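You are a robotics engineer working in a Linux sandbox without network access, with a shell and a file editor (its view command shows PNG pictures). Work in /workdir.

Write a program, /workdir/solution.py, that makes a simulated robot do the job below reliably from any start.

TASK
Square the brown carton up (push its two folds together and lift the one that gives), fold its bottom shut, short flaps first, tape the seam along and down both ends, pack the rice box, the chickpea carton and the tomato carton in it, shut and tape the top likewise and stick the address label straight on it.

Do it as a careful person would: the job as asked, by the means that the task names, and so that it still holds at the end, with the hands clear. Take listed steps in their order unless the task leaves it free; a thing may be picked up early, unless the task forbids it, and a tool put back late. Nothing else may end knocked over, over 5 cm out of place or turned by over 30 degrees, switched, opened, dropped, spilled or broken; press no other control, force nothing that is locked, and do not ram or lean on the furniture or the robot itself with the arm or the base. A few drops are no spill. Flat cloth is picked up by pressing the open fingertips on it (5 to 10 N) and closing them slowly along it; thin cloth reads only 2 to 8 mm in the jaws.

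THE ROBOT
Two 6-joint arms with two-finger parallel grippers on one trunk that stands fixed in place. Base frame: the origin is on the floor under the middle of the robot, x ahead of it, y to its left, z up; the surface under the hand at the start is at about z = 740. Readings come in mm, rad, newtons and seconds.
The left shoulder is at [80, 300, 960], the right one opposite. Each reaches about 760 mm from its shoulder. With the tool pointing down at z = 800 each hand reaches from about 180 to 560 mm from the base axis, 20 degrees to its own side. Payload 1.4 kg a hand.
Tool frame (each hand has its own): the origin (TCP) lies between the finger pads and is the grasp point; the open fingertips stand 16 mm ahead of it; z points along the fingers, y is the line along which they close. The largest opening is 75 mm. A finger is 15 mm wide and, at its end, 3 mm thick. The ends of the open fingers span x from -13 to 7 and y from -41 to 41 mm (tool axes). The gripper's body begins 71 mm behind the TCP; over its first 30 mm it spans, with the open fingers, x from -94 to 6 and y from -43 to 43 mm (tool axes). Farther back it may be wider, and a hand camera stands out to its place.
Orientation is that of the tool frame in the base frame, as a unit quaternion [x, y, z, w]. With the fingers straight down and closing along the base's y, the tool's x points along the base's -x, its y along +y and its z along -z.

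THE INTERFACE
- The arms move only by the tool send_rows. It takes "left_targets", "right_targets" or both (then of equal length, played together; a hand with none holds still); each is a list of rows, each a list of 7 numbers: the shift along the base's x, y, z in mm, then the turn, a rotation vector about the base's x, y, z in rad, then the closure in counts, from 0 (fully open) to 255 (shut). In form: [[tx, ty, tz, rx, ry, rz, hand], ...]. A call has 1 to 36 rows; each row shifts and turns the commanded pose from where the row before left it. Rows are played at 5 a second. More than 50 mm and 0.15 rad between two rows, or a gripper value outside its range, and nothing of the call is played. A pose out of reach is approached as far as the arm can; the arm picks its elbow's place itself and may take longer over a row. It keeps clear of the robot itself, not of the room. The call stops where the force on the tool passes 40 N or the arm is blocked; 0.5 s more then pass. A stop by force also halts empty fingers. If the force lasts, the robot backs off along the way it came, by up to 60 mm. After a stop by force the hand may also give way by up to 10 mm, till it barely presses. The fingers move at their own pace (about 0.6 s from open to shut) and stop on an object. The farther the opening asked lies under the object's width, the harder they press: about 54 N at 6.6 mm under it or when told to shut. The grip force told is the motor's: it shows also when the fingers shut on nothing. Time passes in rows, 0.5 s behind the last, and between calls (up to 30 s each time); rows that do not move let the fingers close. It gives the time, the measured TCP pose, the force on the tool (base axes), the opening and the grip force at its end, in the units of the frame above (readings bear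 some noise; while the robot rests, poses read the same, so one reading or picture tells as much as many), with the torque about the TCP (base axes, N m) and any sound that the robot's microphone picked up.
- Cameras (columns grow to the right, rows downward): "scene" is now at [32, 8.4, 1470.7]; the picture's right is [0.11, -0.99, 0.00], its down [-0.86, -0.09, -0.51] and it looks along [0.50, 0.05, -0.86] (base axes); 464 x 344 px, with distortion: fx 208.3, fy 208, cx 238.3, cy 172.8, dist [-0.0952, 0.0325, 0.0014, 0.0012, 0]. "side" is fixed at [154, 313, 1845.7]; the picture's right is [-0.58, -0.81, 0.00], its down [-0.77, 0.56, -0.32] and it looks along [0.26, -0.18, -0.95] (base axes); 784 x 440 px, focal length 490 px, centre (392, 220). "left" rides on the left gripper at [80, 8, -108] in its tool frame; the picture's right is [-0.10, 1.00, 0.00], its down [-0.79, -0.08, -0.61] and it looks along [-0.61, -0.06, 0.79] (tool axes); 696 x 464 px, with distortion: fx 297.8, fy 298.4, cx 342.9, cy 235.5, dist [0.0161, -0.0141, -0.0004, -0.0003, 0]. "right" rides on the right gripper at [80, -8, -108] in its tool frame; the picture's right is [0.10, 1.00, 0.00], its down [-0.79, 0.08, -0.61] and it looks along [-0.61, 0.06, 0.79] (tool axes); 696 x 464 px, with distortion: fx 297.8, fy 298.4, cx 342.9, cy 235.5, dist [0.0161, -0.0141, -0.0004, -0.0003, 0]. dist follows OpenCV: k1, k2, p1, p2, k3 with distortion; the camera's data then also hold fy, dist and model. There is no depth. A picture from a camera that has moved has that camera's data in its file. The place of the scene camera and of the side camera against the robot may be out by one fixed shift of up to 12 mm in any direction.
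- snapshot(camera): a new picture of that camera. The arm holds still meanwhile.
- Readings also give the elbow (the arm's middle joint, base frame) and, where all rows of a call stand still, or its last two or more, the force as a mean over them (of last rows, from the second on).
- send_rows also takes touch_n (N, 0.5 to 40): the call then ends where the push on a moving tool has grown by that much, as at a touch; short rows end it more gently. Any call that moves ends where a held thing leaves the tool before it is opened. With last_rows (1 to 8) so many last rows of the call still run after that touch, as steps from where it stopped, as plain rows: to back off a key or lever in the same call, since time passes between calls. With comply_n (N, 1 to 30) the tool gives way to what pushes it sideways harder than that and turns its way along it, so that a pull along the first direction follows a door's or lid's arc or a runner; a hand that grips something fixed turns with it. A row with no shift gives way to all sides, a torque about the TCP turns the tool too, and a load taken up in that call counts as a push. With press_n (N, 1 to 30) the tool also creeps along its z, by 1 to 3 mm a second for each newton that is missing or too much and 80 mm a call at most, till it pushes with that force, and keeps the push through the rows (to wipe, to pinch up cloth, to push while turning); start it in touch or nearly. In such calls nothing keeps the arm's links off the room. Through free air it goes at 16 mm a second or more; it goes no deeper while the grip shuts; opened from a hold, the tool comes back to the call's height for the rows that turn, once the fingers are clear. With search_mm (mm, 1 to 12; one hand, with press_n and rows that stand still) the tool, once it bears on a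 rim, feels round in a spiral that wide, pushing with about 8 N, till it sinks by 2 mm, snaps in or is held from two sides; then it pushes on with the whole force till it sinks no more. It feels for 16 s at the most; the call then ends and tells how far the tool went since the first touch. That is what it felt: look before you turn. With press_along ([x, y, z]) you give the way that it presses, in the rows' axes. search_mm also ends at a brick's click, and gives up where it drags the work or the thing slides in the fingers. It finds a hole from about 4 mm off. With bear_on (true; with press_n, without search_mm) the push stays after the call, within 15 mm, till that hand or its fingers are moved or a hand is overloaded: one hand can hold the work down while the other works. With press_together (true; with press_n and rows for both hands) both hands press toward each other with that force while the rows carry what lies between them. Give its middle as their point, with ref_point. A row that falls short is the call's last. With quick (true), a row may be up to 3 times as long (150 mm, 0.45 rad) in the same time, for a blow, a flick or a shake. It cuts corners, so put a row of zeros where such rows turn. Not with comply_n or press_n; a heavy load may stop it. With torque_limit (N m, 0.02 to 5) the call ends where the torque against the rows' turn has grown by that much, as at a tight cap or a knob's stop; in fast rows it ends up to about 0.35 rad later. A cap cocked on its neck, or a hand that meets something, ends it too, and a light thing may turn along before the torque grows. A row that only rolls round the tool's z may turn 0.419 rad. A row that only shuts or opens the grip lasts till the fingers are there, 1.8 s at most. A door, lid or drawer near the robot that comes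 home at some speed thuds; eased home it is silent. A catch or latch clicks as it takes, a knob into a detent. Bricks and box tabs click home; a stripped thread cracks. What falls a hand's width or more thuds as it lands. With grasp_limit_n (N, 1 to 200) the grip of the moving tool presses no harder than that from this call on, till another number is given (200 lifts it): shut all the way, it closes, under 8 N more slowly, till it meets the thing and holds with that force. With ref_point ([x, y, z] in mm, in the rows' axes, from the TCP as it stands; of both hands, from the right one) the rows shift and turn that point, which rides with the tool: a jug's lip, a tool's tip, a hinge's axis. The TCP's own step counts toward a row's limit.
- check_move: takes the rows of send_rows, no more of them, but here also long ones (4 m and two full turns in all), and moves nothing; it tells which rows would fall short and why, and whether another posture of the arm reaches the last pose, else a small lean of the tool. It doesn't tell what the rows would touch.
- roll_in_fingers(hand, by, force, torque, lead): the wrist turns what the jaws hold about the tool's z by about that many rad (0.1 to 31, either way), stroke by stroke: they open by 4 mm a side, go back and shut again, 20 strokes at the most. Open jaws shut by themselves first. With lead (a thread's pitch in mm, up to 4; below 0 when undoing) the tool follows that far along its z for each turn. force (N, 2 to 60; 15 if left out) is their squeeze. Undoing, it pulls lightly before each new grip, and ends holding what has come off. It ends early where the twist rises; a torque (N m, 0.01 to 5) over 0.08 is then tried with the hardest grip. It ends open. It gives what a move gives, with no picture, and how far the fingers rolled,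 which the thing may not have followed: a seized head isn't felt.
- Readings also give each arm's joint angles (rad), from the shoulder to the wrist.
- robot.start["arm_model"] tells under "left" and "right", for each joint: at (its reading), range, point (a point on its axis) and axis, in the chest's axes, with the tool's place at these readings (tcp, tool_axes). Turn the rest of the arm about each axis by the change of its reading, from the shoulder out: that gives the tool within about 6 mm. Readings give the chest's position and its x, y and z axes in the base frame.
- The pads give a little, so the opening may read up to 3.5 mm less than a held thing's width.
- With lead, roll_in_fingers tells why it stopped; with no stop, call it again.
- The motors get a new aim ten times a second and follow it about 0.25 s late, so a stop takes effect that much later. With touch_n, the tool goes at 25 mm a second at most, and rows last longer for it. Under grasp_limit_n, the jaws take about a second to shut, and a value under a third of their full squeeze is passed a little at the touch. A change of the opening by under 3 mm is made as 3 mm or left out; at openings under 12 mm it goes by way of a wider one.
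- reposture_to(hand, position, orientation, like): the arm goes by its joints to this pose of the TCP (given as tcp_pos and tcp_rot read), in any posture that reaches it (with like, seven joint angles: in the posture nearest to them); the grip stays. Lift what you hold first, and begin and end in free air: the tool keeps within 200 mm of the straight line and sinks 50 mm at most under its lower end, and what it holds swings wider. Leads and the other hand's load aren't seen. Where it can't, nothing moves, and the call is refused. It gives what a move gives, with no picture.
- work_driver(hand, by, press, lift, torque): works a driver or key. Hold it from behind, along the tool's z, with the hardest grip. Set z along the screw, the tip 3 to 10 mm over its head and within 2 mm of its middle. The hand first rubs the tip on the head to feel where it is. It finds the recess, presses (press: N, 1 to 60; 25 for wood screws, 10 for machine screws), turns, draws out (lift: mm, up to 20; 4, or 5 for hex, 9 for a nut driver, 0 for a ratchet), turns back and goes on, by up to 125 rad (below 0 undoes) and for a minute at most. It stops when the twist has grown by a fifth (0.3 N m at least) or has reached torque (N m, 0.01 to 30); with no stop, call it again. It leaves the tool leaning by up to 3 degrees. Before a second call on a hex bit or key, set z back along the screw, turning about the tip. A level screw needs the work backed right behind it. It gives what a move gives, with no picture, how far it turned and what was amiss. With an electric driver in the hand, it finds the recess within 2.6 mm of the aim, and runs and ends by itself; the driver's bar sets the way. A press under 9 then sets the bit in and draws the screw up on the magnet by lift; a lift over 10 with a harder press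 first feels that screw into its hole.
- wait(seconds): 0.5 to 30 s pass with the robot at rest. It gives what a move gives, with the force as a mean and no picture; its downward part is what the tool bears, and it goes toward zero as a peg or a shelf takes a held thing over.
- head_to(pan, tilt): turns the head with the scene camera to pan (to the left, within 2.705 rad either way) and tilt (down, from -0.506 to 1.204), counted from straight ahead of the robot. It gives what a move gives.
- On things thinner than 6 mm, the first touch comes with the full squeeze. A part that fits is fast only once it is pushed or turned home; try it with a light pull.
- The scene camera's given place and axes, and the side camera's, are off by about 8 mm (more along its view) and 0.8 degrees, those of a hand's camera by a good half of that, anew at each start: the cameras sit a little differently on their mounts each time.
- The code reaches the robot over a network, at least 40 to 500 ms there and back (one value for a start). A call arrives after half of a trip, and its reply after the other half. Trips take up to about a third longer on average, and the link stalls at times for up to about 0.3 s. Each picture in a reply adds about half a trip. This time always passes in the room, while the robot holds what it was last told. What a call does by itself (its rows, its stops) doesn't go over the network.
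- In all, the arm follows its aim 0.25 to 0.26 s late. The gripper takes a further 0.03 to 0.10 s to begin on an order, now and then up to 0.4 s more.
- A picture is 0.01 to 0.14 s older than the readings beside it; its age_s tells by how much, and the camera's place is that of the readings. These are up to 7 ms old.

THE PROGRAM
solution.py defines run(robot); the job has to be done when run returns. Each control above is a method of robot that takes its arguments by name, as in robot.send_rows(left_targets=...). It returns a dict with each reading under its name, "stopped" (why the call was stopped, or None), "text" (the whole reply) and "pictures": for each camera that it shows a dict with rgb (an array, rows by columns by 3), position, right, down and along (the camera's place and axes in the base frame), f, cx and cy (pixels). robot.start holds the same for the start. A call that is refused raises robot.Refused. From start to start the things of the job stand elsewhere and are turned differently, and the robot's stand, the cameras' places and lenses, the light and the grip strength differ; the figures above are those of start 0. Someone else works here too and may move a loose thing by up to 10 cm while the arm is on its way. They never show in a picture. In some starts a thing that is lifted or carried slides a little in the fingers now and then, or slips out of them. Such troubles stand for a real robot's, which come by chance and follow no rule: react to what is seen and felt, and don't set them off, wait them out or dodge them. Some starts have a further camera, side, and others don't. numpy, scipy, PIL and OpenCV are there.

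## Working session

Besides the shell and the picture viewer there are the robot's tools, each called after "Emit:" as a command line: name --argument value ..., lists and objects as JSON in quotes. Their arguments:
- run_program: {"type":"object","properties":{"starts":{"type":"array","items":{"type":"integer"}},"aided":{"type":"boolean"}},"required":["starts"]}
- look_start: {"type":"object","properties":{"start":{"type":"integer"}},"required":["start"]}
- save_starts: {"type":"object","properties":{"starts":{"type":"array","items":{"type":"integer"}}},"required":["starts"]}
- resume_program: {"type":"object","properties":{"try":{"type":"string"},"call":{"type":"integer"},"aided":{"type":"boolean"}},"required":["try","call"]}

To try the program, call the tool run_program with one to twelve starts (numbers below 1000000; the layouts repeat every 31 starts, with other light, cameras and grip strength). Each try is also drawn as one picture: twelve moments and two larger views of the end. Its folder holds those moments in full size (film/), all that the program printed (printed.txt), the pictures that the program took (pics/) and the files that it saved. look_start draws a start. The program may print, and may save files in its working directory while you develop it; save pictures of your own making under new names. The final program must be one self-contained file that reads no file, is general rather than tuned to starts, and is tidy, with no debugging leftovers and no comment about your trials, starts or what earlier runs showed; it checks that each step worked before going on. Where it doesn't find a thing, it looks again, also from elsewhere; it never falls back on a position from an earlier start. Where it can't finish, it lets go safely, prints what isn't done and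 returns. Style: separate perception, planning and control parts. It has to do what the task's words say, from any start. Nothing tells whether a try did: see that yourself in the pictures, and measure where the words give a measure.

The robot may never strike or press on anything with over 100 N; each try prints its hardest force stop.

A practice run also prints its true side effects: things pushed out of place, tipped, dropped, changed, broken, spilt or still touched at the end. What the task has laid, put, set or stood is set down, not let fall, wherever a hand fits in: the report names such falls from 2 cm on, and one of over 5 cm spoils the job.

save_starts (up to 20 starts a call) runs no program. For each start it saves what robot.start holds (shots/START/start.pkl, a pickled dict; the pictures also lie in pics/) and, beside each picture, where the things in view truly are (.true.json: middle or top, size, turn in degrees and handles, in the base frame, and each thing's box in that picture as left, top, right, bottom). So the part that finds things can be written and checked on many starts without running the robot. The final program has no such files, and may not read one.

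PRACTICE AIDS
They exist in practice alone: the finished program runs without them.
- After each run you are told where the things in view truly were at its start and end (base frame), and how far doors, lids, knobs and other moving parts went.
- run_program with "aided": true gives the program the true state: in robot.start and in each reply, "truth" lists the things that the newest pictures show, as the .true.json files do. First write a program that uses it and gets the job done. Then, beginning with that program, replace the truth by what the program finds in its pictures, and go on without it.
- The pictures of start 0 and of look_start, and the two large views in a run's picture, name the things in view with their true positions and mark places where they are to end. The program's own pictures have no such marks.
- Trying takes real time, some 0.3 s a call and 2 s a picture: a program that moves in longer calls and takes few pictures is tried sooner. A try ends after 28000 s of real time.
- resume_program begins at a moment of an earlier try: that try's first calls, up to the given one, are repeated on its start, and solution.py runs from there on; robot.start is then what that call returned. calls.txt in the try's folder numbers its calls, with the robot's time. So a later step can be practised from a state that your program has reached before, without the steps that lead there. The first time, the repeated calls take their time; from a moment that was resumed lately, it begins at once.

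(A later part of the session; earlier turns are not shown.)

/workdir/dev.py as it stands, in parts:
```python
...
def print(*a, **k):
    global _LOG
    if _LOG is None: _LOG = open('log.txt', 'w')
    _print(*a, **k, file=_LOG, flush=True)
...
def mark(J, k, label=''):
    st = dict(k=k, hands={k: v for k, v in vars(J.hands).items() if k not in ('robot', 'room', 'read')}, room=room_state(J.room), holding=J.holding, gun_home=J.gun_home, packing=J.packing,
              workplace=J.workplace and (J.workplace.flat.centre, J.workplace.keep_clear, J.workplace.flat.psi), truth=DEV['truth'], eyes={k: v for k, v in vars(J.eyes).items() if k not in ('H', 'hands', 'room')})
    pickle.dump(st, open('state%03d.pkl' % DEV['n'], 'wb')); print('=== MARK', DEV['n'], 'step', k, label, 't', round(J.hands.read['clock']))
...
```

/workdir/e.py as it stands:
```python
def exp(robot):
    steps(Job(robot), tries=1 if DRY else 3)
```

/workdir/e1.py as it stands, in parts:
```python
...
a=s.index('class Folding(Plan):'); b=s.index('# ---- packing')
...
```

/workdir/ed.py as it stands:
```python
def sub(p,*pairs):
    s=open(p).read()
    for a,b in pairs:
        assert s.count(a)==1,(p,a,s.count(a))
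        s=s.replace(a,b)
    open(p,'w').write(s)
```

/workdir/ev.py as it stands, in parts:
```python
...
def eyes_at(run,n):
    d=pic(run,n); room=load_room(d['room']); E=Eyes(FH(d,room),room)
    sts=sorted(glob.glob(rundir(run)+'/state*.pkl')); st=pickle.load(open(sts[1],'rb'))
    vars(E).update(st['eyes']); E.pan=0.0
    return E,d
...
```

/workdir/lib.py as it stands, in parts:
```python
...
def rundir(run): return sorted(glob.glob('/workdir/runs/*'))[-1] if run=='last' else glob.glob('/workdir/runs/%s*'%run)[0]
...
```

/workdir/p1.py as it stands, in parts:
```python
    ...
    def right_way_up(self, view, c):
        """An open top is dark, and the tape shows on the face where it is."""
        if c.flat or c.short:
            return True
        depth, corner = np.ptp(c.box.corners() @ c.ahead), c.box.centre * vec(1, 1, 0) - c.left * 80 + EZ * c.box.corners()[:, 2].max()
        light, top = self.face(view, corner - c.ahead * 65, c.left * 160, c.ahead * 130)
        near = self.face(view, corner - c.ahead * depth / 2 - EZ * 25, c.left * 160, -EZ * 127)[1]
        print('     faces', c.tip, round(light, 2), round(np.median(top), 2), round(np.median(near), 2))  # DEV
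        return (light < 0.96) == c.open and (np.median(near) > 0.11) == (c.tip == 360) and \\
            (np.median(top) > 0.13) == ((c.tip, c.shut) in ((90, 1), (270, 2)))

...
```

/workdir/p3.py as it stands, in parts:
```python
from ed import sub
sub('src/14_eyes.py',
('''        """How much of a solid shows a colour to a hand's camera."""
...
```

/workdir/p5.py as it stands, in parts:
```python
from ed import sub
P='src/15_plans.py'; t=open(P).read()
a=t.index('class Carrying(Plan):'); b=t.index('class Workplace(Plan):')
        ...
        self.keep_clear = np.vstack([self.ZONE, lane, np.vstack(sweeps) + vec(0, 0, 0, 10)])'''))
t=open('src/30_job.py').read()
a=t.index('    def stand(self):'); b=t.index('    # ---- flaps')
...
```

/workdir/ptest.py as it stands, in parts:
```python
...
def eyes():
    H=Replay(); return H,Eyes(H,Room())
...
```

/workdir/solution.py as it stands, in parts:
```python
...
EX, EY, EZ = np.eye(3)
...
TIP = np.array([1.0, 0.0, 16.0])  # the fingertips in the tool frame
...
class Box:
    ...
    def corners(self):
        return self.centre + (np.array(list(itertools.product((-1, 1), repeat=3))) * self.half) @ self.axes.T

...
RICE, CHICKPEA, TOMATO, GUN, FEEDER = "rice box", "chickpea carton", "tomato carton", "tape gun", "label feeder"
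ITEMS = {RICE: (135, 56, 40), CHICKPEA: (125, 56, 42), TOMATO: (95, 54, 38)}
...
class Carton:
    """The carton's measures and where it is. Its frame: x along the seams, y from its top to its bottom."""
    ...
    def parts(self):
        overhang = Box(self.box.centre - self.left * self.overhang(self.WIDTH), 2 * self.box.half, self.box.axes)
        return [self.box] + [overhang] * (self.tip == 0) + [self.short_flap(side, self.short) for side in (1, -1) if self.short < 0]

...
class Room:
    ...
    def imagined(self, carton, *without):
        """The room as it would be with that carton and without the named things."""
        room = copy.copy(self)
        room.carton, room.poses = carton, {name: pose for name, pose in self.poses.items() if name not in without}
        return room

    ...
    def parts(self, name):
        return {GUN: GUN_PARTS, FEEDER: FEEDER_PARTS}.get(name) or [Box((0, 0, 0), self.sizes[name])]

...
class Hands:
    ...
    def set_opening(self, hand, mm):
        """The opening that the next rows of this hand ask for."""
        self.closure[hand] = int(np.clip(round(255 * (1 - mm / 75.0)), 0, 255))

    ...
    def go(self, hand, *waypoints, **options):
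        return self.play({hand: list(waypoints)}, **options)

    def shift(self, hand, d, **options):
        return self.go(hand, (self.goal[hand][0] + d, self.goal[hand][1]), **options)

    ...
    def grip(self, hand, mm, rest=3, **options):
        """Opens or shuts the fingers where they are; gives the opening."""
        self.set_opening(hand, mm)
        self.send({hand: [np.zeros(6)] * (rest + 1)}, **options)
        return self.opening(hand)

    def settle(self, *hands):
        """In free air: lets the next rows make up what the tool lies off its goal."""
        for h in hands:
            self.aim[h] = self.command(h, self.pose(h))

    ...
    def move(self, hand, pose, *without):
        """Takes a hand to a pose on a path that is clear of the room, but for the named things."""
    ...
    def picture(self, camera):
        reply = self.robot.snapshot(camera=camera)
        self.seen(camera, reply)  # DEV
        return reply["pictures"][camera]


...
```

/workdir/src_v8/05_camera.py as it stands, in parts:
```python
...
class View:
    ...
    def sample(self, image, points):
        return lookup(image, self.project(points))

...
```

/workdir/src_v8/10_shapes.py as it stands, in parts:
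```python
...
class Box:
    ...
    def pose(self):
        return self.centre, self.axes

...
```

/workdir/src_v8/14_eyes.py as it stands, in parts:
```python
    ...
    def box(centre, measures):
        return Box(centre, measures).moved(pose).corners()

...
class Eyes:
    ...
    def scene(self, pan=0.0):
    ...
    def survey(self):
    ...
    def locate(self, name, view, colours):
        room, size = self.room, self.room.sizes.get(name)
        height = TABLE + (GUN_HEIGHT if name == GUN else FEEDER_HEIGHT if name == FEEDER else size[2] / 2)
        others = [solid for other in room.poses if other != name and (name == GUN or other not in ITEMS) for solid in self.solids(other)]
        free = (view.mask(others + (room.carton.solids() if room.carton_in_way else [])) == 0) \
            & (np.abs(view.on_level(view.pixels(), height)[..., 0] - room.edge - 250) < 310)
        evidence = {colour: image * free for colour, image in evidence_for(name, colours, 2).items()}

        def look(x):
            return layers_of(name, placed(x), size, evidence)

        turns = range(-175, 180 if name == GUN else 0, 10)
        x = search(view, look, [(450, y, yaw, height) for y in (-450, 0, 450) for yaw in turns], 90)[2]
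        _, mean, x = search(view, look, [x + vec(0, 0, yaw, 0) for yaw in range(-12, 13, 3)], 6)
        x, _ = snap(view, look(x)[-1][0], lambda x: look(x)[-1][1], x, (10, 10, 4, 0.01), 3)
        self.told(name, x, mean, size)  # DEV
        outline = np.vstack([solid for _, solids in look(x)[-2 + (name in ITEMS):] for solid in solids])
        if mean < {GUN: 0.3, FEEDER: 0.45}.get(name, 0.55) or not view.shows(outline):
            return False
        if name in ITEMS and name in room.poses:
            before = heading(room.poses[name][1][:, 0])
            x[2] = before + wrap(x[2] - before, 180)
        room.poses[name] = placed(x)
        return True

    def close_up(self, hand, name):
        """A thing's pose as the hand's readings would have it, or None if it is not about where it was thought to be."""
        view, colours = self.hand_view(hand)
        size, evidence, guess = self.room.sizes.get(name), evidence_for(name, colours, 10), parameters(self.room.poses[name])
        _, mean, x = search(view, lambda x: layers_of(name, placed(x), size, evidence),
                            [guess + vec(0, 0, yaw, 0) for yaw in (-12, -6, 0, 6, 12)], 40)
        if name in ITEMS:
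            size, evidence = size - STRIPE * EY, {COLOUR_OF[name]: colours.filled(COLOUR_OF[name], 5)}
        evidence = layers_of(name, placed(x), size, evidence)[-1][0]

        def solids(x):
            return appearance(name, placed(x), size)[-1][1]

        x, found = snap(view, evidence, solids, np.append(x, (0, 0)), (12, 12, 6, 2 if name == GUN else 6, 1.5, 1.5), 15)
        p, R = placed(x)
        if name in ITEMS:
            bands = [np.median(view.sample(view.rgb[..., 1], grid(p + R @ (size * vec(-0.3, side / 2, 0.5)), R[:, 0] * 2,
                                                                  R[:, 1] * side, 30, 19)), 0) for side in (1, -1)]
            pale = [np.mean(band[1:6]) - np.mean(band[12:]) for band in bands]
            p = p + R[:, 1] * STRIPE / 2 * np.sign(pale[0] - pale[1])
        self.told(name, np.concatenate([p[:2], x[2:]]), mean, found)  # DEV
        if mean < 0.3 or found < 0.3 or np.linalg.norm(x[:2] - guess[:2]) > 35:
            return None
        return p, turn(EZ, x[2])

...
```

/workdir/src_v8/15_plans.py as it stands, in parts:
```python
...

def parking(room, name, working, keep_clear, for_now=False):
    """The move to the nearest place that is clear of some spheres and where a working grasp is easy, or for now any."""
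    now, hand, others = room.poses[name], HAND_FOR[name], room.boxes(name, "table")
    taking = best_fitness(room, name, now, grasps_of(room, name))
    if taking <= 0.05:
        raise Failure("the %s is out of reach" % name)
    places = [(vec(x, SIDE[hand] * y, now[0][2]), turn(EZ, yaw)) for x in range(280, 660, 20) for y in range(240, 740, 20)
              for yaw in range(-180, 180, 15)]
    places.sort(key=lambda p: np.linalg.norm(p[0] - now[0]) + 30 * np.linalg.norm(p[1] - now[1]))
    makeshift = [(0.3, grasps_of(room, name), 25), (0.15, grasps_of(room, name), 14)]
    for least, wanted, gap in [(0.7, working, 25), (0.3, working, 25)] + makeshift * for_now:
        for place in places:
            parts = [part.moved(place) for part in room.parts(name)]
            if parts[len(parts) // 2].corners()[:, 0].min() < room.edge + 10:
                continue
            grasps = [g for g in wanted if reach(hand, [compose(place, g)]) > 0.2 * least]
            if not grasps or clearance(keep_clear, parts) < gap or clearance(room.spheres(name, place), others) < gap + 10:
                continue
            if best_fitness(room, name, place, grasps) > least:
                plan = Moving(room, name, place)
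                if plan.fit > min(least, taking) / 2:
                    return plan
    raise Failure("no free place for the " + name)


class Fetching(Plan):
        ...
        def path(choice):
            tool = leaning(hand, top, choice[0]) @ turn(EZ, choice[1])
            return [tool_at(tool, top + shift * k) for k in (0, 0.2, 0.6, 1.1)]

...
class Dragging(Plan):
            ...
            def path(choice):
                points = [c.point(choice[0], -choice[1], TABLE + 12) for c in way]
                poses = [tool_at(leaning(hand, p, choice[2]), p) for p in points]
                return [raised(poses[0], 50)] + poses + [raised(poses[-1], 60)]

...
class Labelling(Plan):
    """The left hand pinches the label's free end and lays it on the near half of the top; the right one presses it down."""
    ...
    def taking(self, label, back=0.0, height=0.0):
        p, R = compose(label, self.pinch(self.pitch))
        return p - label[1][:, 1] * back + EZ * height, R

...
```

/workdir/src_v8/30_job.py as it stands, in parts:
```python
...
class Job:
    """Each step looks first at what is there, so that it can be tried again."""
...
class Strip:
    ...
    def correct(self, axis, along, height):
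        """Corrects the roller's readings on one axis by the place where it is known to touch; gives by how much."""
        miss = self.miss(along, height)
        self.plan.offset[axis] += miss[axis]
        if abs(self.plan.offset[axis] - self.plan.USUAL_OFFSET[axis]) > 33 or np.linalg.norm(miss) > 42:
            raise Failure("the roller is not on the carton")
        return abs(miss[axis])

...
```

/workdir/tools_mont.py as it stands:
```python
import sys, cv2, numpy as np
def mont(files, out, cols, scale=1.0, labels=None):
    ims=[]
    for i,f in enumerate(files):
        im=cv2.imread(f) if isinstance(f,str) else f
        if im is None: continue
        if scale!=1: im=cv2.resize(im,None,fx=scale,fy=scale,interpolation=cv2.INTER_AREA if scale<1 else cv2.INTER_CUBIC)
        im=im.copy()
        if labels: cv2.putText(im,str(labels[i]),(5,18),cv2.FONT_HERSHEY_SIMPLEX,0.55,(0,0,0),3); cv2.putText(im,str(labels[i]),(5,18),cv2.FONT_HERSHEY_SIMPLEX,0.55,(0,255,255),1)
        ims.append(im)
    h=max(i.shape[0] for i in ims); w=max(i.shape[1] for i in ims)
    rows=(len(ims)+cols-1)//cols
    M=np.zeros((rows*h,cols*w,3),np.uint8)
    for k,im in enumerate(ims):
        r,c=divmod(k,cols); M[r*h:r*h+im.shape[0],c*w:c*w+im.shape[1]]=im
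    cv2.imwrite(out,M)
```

```bash
cd /workdir && grep -h -A4 "faces" runs/07[67]*/log.txt | grep -E "faces|C=" | cut -c1-60 | awk '/faces/{printf "%s:%s,%s,%s  ", $2,$3,$4,$5} /C=/{print $1,$3}' | sort -k5 | head -70
```

```text
0:0.66,-0.0,0.01  90:0.69,0.01,-0.01  C=1 0
0:0.67,-0.0,-0.0  90:0.69,0.01,-0.0  C=1 0
0:0.89,-0.01,-0.0  90:0.8,0.0,-0.01  C=1 0
0:0.9,-0.02,-0.0  90:0.8,0.0,-0.01  C=1 0
0:1.12,0.0,0.08  C=None 0
0:1.13,0.01,0.08  C=None 0
0:1.16,0.01,0.01  C=0 0
0:1.17,0.01,-0.01  C=0 0
0:1.17,0.01,-0.01  C=0 0
0:1.17,0.01,0.0  C=0 0
0:1.17,0.01,0.01  90:1.23,0.01,0.01  C=0 0
0:1.17,0.01,0.02  C=0 0
0:1.18,0.0,0.01  C=0 0
0:1.21,0.01,-0.0  C=0 0
0:1.24,0.0,-0.0  C=0 0
0:1.24,0.01,-0.01  C=0 0
0:1.24,0.01,-0.01  C=0 0
0:1.25,0.0,0.0  90:1.25,0.0,-0.0  C=0 0
0:1.25,0.01,-0.0  C=0 0
0:1.27,0.0,0.01  C=0 0
0:1.27,0.01,0.01  C=0 0
0:1.28,0.01,-0.01  C=0 0
0:1.31,0.01,-0.0  C=0 0
0:1.33,0.01,0.0  C=0 0
0:1.35,0.01,-0.02  C=0 0
270:0.7,0.01,-0.0  C=0 270
270:0.73,0.01,-0.0  C=0 270
270:0.74,0.02,-0.0  C=0 270
270:0.75,0.02,-0.0  C=0 270
270:0.76,0.01,-0.0  C=0 270
270:0.76,0.01,0.0  C=0 270
270:0.76,0.02,-0.0  C=0 270
270:0.77,0.02,-0.0  C=0 270
270:0.8,0.02,-0.0  C=0 270
270:1.15,0.33,0.09  C=0 270
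270:1.18,0.33,0.09  C=0 270
270:1.18,0.33,0.09  C=0 270
270:1.19,0.33,0.12  C=1 270
270:1.19,0.33,0.12  C=1 270
270:1.2,0.33,0.12  C=1 270
270:1.2,0.33,0.12  C=1 270
270:1.2,0.33,0.12  C=1 270
270:1.2,0.33,0.12  C=1 270
270:1.21,0.32,0.14  C=1 270
270:1.21,0.32,0.14  C=1 270
270:1.21,0.33,0.14  C=1 270
270:1.21,0.33,0.14  C=1 270
270:1.21,0.33,0.14  C=1 270
270:1.21,0.33,0.15  C=1 270
270:1.21,0.34,0.08  C=0 270
270:1.25,0.3,0.09  C=0 270
90:0.56,0.01,-0.01  0:0.54,0.01,0.0  C=0 90
90:0.6,0.01,-0.0  0:0.54,0.0,0.0  C=0 90
90:0.61,0.01,-0.01  0:0.57,-0.0,0.01  C=0 90
90:0.62,-0.01,-0.01  0:0.59,-0.01,-0.0  C=0 90
90:0.63,0.01,-0.01  0:0.6,-0.01,-0.0  C=0 90
90:0.64,0.01,-0.0  0:0.62,0.0,0.0  C=0 90
90:0.65,0.01,-0.01  0:0.61,-0.01,0.0  C=0 90
90:0.66,0.0,-0.0  0:0.61,0.0,0.0  C=0 90
90:0.68,0.0,-0.01  0:0.64,0.0,-0.0  C=0 90
90:0.68,0.0,-0.01  0:0.67,0.0,0.0  C=0 90
90:0.71,0.0,-0.01  0:0.68,-0.0,0.0  C=0 90
90:0.72,0.01,-0.01  0:0.63,0.01,-0.0  C=0 90
90:0.73,0.0,-0.0  0:0.67,0.0,-0.0  C=0 90
90:0.74,-0.0,-0.01  0:0.71,0.01,0.0  C=0 90
90:0.76,0.01,-0.0  0:0.75,-0.01,0.0  C=0 90
90:1.21,0.32,-0.0  C=0 90
90:1.22,0.33,-0.0  C=0 90
90:1.22,0.33,-0.0  C=0 90
90:1.24,0.33,-0.0  C=0 90
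```

```bash
cd /workdir && cat > /tmp/a1.py <<'E'
exec(open('/workdir/ev.py').read())
import glob,os
run='077_start216'
ns=sorted(int(os.path.basename(f)[1:4]) for f in glob.glob(rundir(run)+'/**/p*_scene.pkl',recursive=True))
print(ns[-8:])
E,d=eyes_at(run,ns[-1]); view,col=E.scene(0.0)
print(E.hands.pose('right')[0], d['pic']['along'])
for x in range(420,80,-20):
    print('%4d '%x+''.join('.' if view.sample(col.known.astype(np.float32),np.array([[[x,y,769.]]]))[0,0]>0.5 else '#' for y in range(-300,-920,-20)))
E
python3 /tmp/a1.py; grep -n "saw tape\|!!!" runs/077_start216/log.txt | tail -12; cat lib.py
```

```text
[417, 419, 421, 422, 424, 426, 427, 429]
[ 132.8 -566.   989.6] [ 0.4 -0.3 -0.9]
 420 ...............................
 400 ...............................
 380 .............................##
 360 .......................########
 340 .....................##########
 320 ...................############
 300 ..................#############
 280 ................###############
 260 ..............#################
 240 ............###################
 220 ..........#####################
 200 .........######################
 180 .......########################
 160 .....##########################
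 140 ..#############################
 120 .##############################
 100 ###############################
370:   saw tape [ 297 -689    4] [0.88] ERR [3.4 4.1 0. ] 9
372:   saw tape [ 294 -675  -24] [0.61] ERR [-0.3 17.6 -0. ] -18
623:   saw tape [ 308 -705   35] [0.89] ERR [ 13.6 -12.2  -0. ] 39
625:   saw tape [ 327 -720   74] [0.69] ERR [ 32.6 -26.8  -0. ] 78
627:!!! Failure('no way found for fetching')
631:   saw tape [ 304 -701   25] [0.86] ERR [ 9.7 -7.7 -0. ] 30
633:   saw tape [ 327 -720   74] [0.69] ERR [ 32.5 -27.   -0. ] 78
635:!!! Failure('no way found for fetching')
639:   saw tape [ 304 -701   25] [0.86] ERR [ 9.7 -7.7 -0. ] 30
641:   saw tape [ 326 -720   74] [0.69] ERR [ 32.4 -27.   -0. ] 78
643:!!! Failure('no way found for fetching')
644:!!! ^^^^^^^^^^^^^^^^^^^^^^^^^
import glob,pickle,json,sys,os
for f in sorted(glob.glob('/workdir/src/*.py')): exec(compile(open(f).read(),f,'exec'))
from tools_mont import mont
np.set_printoptions(precision=1,suppress=True,linewidth=200)
def start(i): return pickle.load(open(f'/workdir/shots/{i}/start.pkl','rb'))
def truth(i):
    T={}
    for f in glob.glob(f'/workdir/shots/{i}/pics/*.true.json'):
        for t in json.load(open(f))['things']: T[t['name']]=t
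    return T
def rundir(run): return sorted(glob.glob('/workdir/runs/*'))[-1] if run=='last' else glob.glob('/workdir/runs/%s*'%run)[0]
def pic(run,n): return pickle.load(open(glob.glob(rundir(run)+'/p%03d_*.pkl'%n)[0],'rb'))
def plots(series,cols=3,w=330,h=230,out='/workdir/v/a.png'):
    """series: list of (title, [(x,y),...])"""
    rows=(len(series)+cols-1)//cols; im=np.full((rows*h,cols*w,3),255,np.uint8)
    C=[(200,0,0),(0,0,220),(0,150,0),(0,140,220),(150,0,150),(0,0,0)]
    for k,(t,xs) in enumerate(series):
        X=np.concatenate([x for x,y in xs]);Y=np.concatenate([y for x,y in xs]); x0,x1,y0,y1=X.min(),X.max()+1e-9,Y.min(),Y.max()+1e-9
        ox,oy=(k%cols)*w,(k//cols)*h
        P=lambda x,y:(int(ox+10+(x-x0)/(x1-x0)*(w-20)),int(oy+h-10-(y-y0)/(y1-y0)*(h-35)))
        cv2.rectangle(im,P(x0,y0),P(x1,y1),(180,180,180))
        if x0<0<x1: cv2.line(im,P(0,y0),P(0,y1),(200,200,200))
        if y0<0<y1: cv2.line(im,P(x0,0),P(x1,0),(200,200,200))
        for j,(x,y) in enumerate(xs):
            for u,v in zip(x,y): cv2.circle(im,P(u,v),2,C[j%6],-1)
        cv2.putText(im,'%s x[%.3g,%.3g] y[%.3g,%.3g]'%(t,x0,x1,y0,y1),(ox+5,oy+15),0,0.42,(0,0,0))
    cv2.imwrite(out,im)
def true_room(T):
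    room=Room()
    for n in ITEMS:
        room.poses[n]=(np.array(T[n]['centre']),turn(EZ,T[n]['yaw']))
    if 'red tape gun' in T: room.poses[GUN]=(np.array(T['red tape gun']['centre']),turn(EZ,T['red tape gun']['yaw']))
    l=T['address label']; Rl=turn(EZ,l['yaw']); room.poses[FEEDER]=(np.array(l['centre']),Rl)
    room.carton=Carton(T['brown carton']['centre'],T['brown carton']['yaw']+180,flat=True)
    room.edge=min(room.parts(n)[0].moved(room.poses[n]).corners()[:,0].min() for n in ITEMS)
    return room
```

```bash
cd /workdir && cat crop.py | head -30; python3 - <<'E'
import cv2,glob,numpy as np
ims=[cv2.imread(glob.glob('/workdir/runs/077_start%s/**/p%03d_left.jpg'%(r,n),recursive=True)[0]) for r,n in (('213',497),('213',499),('213',504),('212',494))]
ims=[np.clip((im/255.)**0.6*255,0,255).astype(np.uint8) for im in ims]
cv2.imwrite('/workdir/v/a.png',np.vstack([np.hstack(ims[:2]),np.hstack(ims[2:])]))
E
grep -h "   label" runs/07*/log.txt runs/06*/log.txt | awk '$NF>0.4' | tail; grep -A14 "plan Labelling" runs/077_start213/log.txt | cut -c1-150
```

```text
import cv2,numpy as np,glob,sys
# crop.py x0 y0 x1 y1 zoom cols run:n ...
x0,y0,x1,y1=map(int,sys.argv[1:5]); z=float(sys.argv[5]); cols=int(sys.argv[6]); ims=[]
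for a in sys.argv[7:]:
    r,n=a.split(':'); im=cv2.imread(glob.glob(f'/workdir/runs/{r}*/p{int(n):03d}_*.jpg')[0])[y0:y1,x0:x1]
    im=cv2.resize(im,None,fx=z,fy=z,interpolation=cv2.INTER_CUBIC); cv2.putText(im,a[-7:],(3,14),0,0.5,(255,255,255)); ims.append(im)
while len(ims)%cols: ims.append(ims[0]*0)
cv2.imwrite('/workdir/v/a.png',np.vstack([np.hstack(ims[k:k+cols]) for k in range(0,len(ims),cols)]))
   label [-14.9 -33.7  -0.9] 0.81
   label [  4.3 -20.    1.1] 0.84
   label [ -5.7 -34.   -0.1] 0.8
    plan Labelling 0.93
496 t1047.3 | l [460 286 850] e[-1.  0.6 -1.6] r[0 0 0] F[1 1 1] o26.0 
497 picture left
   saw labe [ 563  265 -101] [0.86, 0.57] ERR [-8.3 -3.4 21. ] 0
498 t1049.0 | l [473 284 841] e[-0.5 -0.5 2.3] r[0 0 0] F[0 0 1] o26.0 
499 picture left
   saw labe [ 556  264 -102] [0.86, 0.64] ERR [-14.9  -4.   21.4] 0
500 t1050.8 | l [500 276 842] e[2.9 -0.2 0.8] r[0 0 0] F[0 0 2] o26.0 
501 t1054.0 | l [500 276 842] e[3.2 -0.5 4.3] r[0 -1 0] F[-2 -1 2] o0.4 
502 t1055.7 | l [500 276 867] e[1.6 -0.3 -0.7] r[0 0 0] F[0 0 -1] o0.4 
503 t1057.6 | l [500 276 932] e[1.7 -0.5 -2.4] r[0 0 0] F[1 0 -2] o0.4 
504 picture left
505 t1061.8 | l [435 -61 952] e[2.5 -0.8 0.5] r[0 0 0] F[-1 1 0] o0.4 
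506 t1063.3 | l [436 -74 923] e[-0.7 0.1 0.1] r[0 0 0] F[2 0 0] o0.4 
507 picture scene
```

View /workdir/v/a.png

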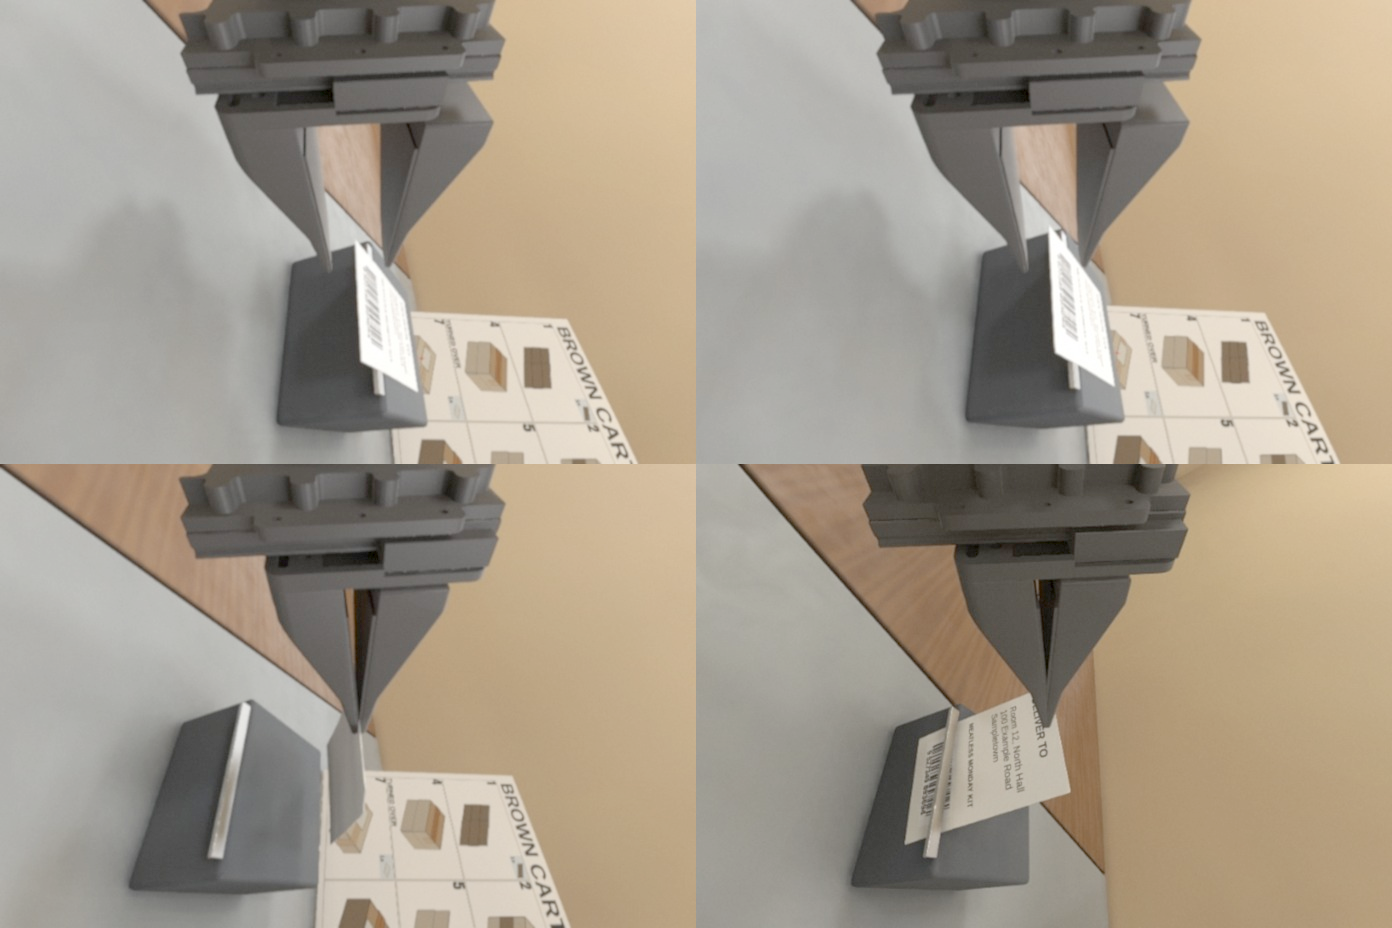

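```bash
cd /workdir && python3 - <<'E'
from ed import sub
sub('src/30_job.py',("self.plan.USUAL_OFFSET[axis]) > 33","self.plan.USUAL_OFFSET[axis]) > 48"))
sub('src/14_eyes.py',
("""(np.median(near) > 0.11) == (c.tip == 360) and \\""","""(c.tip % 180 or (np.median(near) > 0.13) == (c.tip == 360)) and \\"""),
("- room.edge - 250) < 310)","- room.edge - 230) < 330)"),
("if mean < 0.3 or found < 0.3 or np","if found < 0.3 or mean + found < 0.8 or np"))
sub('src/15_plans.py',
("""            if parts[len(parts) // 2].corners()[:, 0].min() < room.edge + 10:
                continue
""","""            if parts[len(parts) // 2].corners()[:, 0].min() < room.edge + 10 or any(map(behind_resting_arm, parts)):
                continue
"""),
("""def parking(""","""def behind_resting_arm(box):
    x, y, _ = box.corners().T
    return np.any(x < np.abs(y) / 2 - 60)


def parking("""))
E
grep -h "faces 180\|faces 360" runs/0[67]*/log.txt | sort | awk '{printf "%s:%s,%s,%s  ", $2,$3,$4,$5}' | cut -c1-1500
cat > e_label.py <<'E'
def exp(robot):
    J = Job(robot); H, room = J.hands, J.room
    mark(J, 0); J.survey(); mark(J, 1)
    plan = Labelling(room.imagined(Carton((470, -110), 92, tip=270, shut=2), *ITEMS)); print(plan.fit, plan.pitch, plan.roll)
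    for n in ITEMS: room.poses.pop(n)
    label = room.poses[FEEDER]
    H.set_opening("left", 36)
    H.move("left", plan.taking(label, 50, 110))
    for back, up in ((50, 110), (45, 80), (40, 50), (35, 25)):
        H.go("left", plan.taking(label, back, up), speed=80, rest=1); H.settle("left")
        seen = J.eyes.close_up("left", FEEDER); print('   AT', back, up)
        if up == 80: first = seen
    if first is None: return
    H.go("left", plan.taking(first, 40, 0), speed=80, rest=1); H.settle("left"); H.picture("left")
    H.go("left", plan.taking(first, 15, 0), speed=80, rest=1); H.settle("left"); H.picture("left")
    H.go("left", plan.taking(first, -45, 0), touch_n=3)
    p, R = H.pose("left"); low = p + R @ (TIP - EY * plan.roll * 18)
    print('   TOUCH', low, (low - first[0]) @ first[1], (low - label[0]) @ label[1]); H.picture("left")
    H.go("left", (p - first[1][:, 1] * 12, R), speed=40, rest=1); H.picture("left")
    H.grip("left", 0, grasp_limit_n=40); H.picture("left")
    H.shift("left", EZ * 25, speed=30); H.picture("left")
    H.shift("left", EZ * 65, speed=60); H.picture("left"); H.picture("scene")
E
cat src/*.py dev.py e_label.py > solution.py; python3 -m py_compile solution.py; (./dryall.sh > /tmp/dry1.txt 2>&1 &) ; cat dryall.sh dry.py | head -70
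```

```text
180:0.53,0.01,-0.0  180:0.55,0.01,-0.0  180:0.56,0.01,-0.0  180:0.57,0.01,0.01  180:0.61,0.01,-0.0  180:0.62,0.02,-0.0  180:0.63,0.0,0.0  180:0.65,0.01,0.0  180:0.65,0.02,0.0  180:0.66,0.02,-0.0  180:0.67,0.02,-0.0  180:1.1,-0.0,-0.01  180:1.11,0.0,-0.0  180:1.11,0.01,-0.0  180:1.12,-0.0,-0.02  180:1.12,0.0,-0.01  180:1.13,-0.0,0.01  180:1.15,-0.0,0.01  180:1.16,-0.0,0.0  180:1.25,-0.0,0.0  180:1.34,-0.01,0.0  180:1.35,0.0,-0.01  180:1.4,-0.01,0.01  360:0.53,0.01,-0.0  360:0.55,0.01,-0.0  360:0.56,0.01,-0.0  360:0.57,0.01,0.01  360:0.61,0.01,-0.0  360:0.62,0.02,-0.0  360:0.63,0.0,0.0  360:0.65,0.01,0.0  360:0.65,0.02,0.0  360:0.66,0.02,-0.0  360:0.67,0.02,-0.0  360:1.1,-0.0,-0.01  360:1.11,0.0,-0.0  360:1.11,0.01,-0.0  360:1.12,-0.0,-0.02  360:1.12,0.0,-0.01  360:1.13,-0.0,0.01  360:1.15,-0.0,0.01  360:1.16,-0.0,0.0  360:1.25,-0.0,0.0  360:1.34,-0.01,0.0  360:1.35,0.0,-0.01  360:1.4,-0.01,0.01  
#!/bin/bash
cd /workdir
one(){ OMP_NUM_THREADS=1 OPENBLAS_NUM_THREADS=1 python3 dry.py $1 > /tmp/dryout_$1.txt 2>&1; }
export -f one
echo ${@:-$(seq 0 30)} | tr ' ' '\n' | xargs -P2 -I{} bash -c 'one {}'
for i in ${@:-$(seq 0 30)}; do python3 - $i <<'P'
import sys,re
t=open('/tmp/dryout_%s.txt'%sys.argv[1]).read()
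low=[f'{a}{b}' for a,b in re.findall(r'plan (\w+) (-?[\d.]+)',t) if float(b)<0.4]
last=re.findall(r'step (\d+)',t)
print(sys.argv[1],'step',last[-1:] ,re.findall(r'edge (\d+)',t),re.findall(r'workplace (\[.*?\])',t),'moves',t.count('Moving'),low,re.findall(r'!!! (\w+\(.*\))\n',t)[:1] or (t[-200:] if '!!!' in t or 'Error' in t else ''),[l[:70] for l in t.split('\n') if re.match(r'\d+ \{',l) and not re.match(r"\d+ \{'(left|right) table': \(-[0-9],",l) and 'REACH\': ((0.0' not in l and '((-0.01), 1,' not in l and '((-0.02), 1,' not in l])
P
done
# kinematic dry run of solution.py
import sys,os,pickle,json,glob,numpy as np
src=open('/workdir/solution.py').read()
D='/tmp/dry'+sys.argv[1]; os.makedirs(D,exist_ok=True); os.chdir(D)
G={'__name__':'sol'}; exec(compile(src,'solution.py','exec'),G)
Rot=G['Rot']; Box=G['Box']; turn=G['turn']; EZ=G['EZ']; vec=G['vec']
def truth(i):
    T={}
    for f in glob.glob(f'/workdir/shots/{i}/pics/*.true.json'):
        for t in json.load(open(f))['things']: T[t['name']]=t
    return T
class Fake:
    class Refused(Exception): pass
    def __init__(s,i,state=None):
        s.start=pickle.load(open(f'/workdir/shots/{i}/start.pkl','rb')); s.T=truth(i); s.start['truth']=list(s.T.values())
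        if 'red tape gun' not in s.T or 'brown carton' not in s.T:
            o=truth(20 if i!=29 else i)
            if 'red tape gun' not in s.T: s.T['red tape gun']=dict(o['red tape gun'],centre=[520,-260,769.]); s.start['truth']=list(s.T.values())
        if state: s.start.update(state)
        for o in os.environ.get('OBS','').split():
            n,v=o.split(':'); v=[float(x) for x in v.split(',')]
            for k,t in s.T.items():
                if n in k: t['centre'][:2]=v[:2]; t['yaw']=v[2]
        s.o={k:v for k,v in s.start.items() if k not in('pictures',)}; s.n=0; s.floor={}
        s.M={h:G['ArmModel'](h) for h in G['HANDS']}; T=s.T
        s.obs={n[:4]:Box(T[n]['centre'],T[n]['size'],T[n]['yaw']) for n in('rice box','chickpea carton','tomato carton')}
        l=T['address label']; Rl=turn(EZ,l['yaw']); s.obs['feeder']=Box(np.array(l['centre'])+Rl[:,1]*26-EZ*38,[120,118,75],l['yaw'])
        if 'red tape gun' in T:
            g=T['red tape gun']; Rg=turn(EZ,g['yaw']); gc=np.array(g['centre'])
            s.obs['roll']=Box(gc+Rg@vec(36,7.5,0),[100,100,58],Rg); s.obs['handle']=Box(gc+Rg@vec(-89,-17,0),[128,24,36],Rg)
        s.obs['table']=Box([800,0,640],[1100,2000,200],0); s.obs['beam']=Box([0,0,835],[260,900,80],0)
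    def pose(s,h): return np.array(s.o[h+'_tcp_pos']),Rot.from_quat(s.o[h+'_tcp_rot']).as_matrix()
    def send_rows(s,left_targets=None,right_targets=None,**k):
        s.n+=1; rows={h:r for h,r in(('left',left_targets),('right',right_targets)) if r}; worst={}; s.o['stopped']=None; s.o['text']=''
        for i in range(len(next(iter(rows.values())))):
            sp={}
            for h in G['HANDS']:
                p,R=s.pose(h)
                if h in rows:
                    r=rows[h][i]; assert np.linalg.norm(r[:3])<=50 and np.linalg.norm(r[3:6])<=0.15 or k.get('quick')
                    r=np.array(r); ref=s.pose('right')[0]+k['ref_point'] if 'ref_point' in k and i==0 and h=='left' else locals().get('ref')
                    if 'ref_point' in k: p=ref+Rot.from_rotvec(r[3:6]).as_matrix()@(p-ref); ref=ref+(r[:3] if h=='right' else 0)
                    p=p+r[:3]; R=Rot.from_rotvec(r[3:6]).as_matrix()@R
                    want=75*(1-r[6]/255)
                    if 'grasp_limit_n' in k: s.floor[h]=s.width if i==0 else s.floor[h]; s.width=0
                    elif want>0: s.floor[h]=0
                    s.o[h+'_opening']=max(want,s.floor.get(h,0))
                sp[h]=G['spheres_at'](h,[(p,R)],s.o[h+'_opening'])[0]
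                if h in rows:
                    low=np.min(sp[h][:,2]-sp[h][:,3])-740
                    if 'touch_n' in k and low<0 and r[2]<0: p=p-EZ*low; s.o['stopped']='touch'; sp[h]=G['spheres_at'](h,[(p,R)],s.o[h+'_opening'])[0]
                    s.o[h+'_tcp_pos']=list(p); s.o[h+'_tcp_rot']=list(Rot.from_matrix(R).as_quat())
                    q,m=s.M[h].solve(p,R)
                    if m<0.03 and m<worst.get(h+' REACH',(9,))[0]: worst[h+' REACH']=(round(m,2),i,np.round(q,2).tolist(),np.round(p).tolist())
                    for n,b in list(s.obs.items())[3:4]+list(s.obs.items())[-2:]:
                        c=G['clearance'](sp[h],[b])
                        if c<(-1 if n=='table' else 5) and c<worst.get(h+' '+n,(99,))[0]: worst[h+' '+n]=(round(c),i)
```

```bash
cd /workdir && pkill -f dryall; pkill -f xargs; pkill -f dry.py; sed -i "s#open('/workdir/solution.py')#open('/tmp/dry_solution.py')#" dry.py && sed -i 's#^cd /workdir$#cd /workdir; cat src/*.py dev.py e.py > /tmp/dry_solution.py#' dryall.sh && (nohup ./dryall.sh > /tmp/dry1.txt 2>&1 &) ; tail -25 solution.py | head -5
```

```text
    import traceback
    try: exp(robot)
    except BaseException: print('!!! ' + traceback.format_exc()[-700:])
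def exp(robot):
    J = Job(robot); H, room = J.hands, J.room
```

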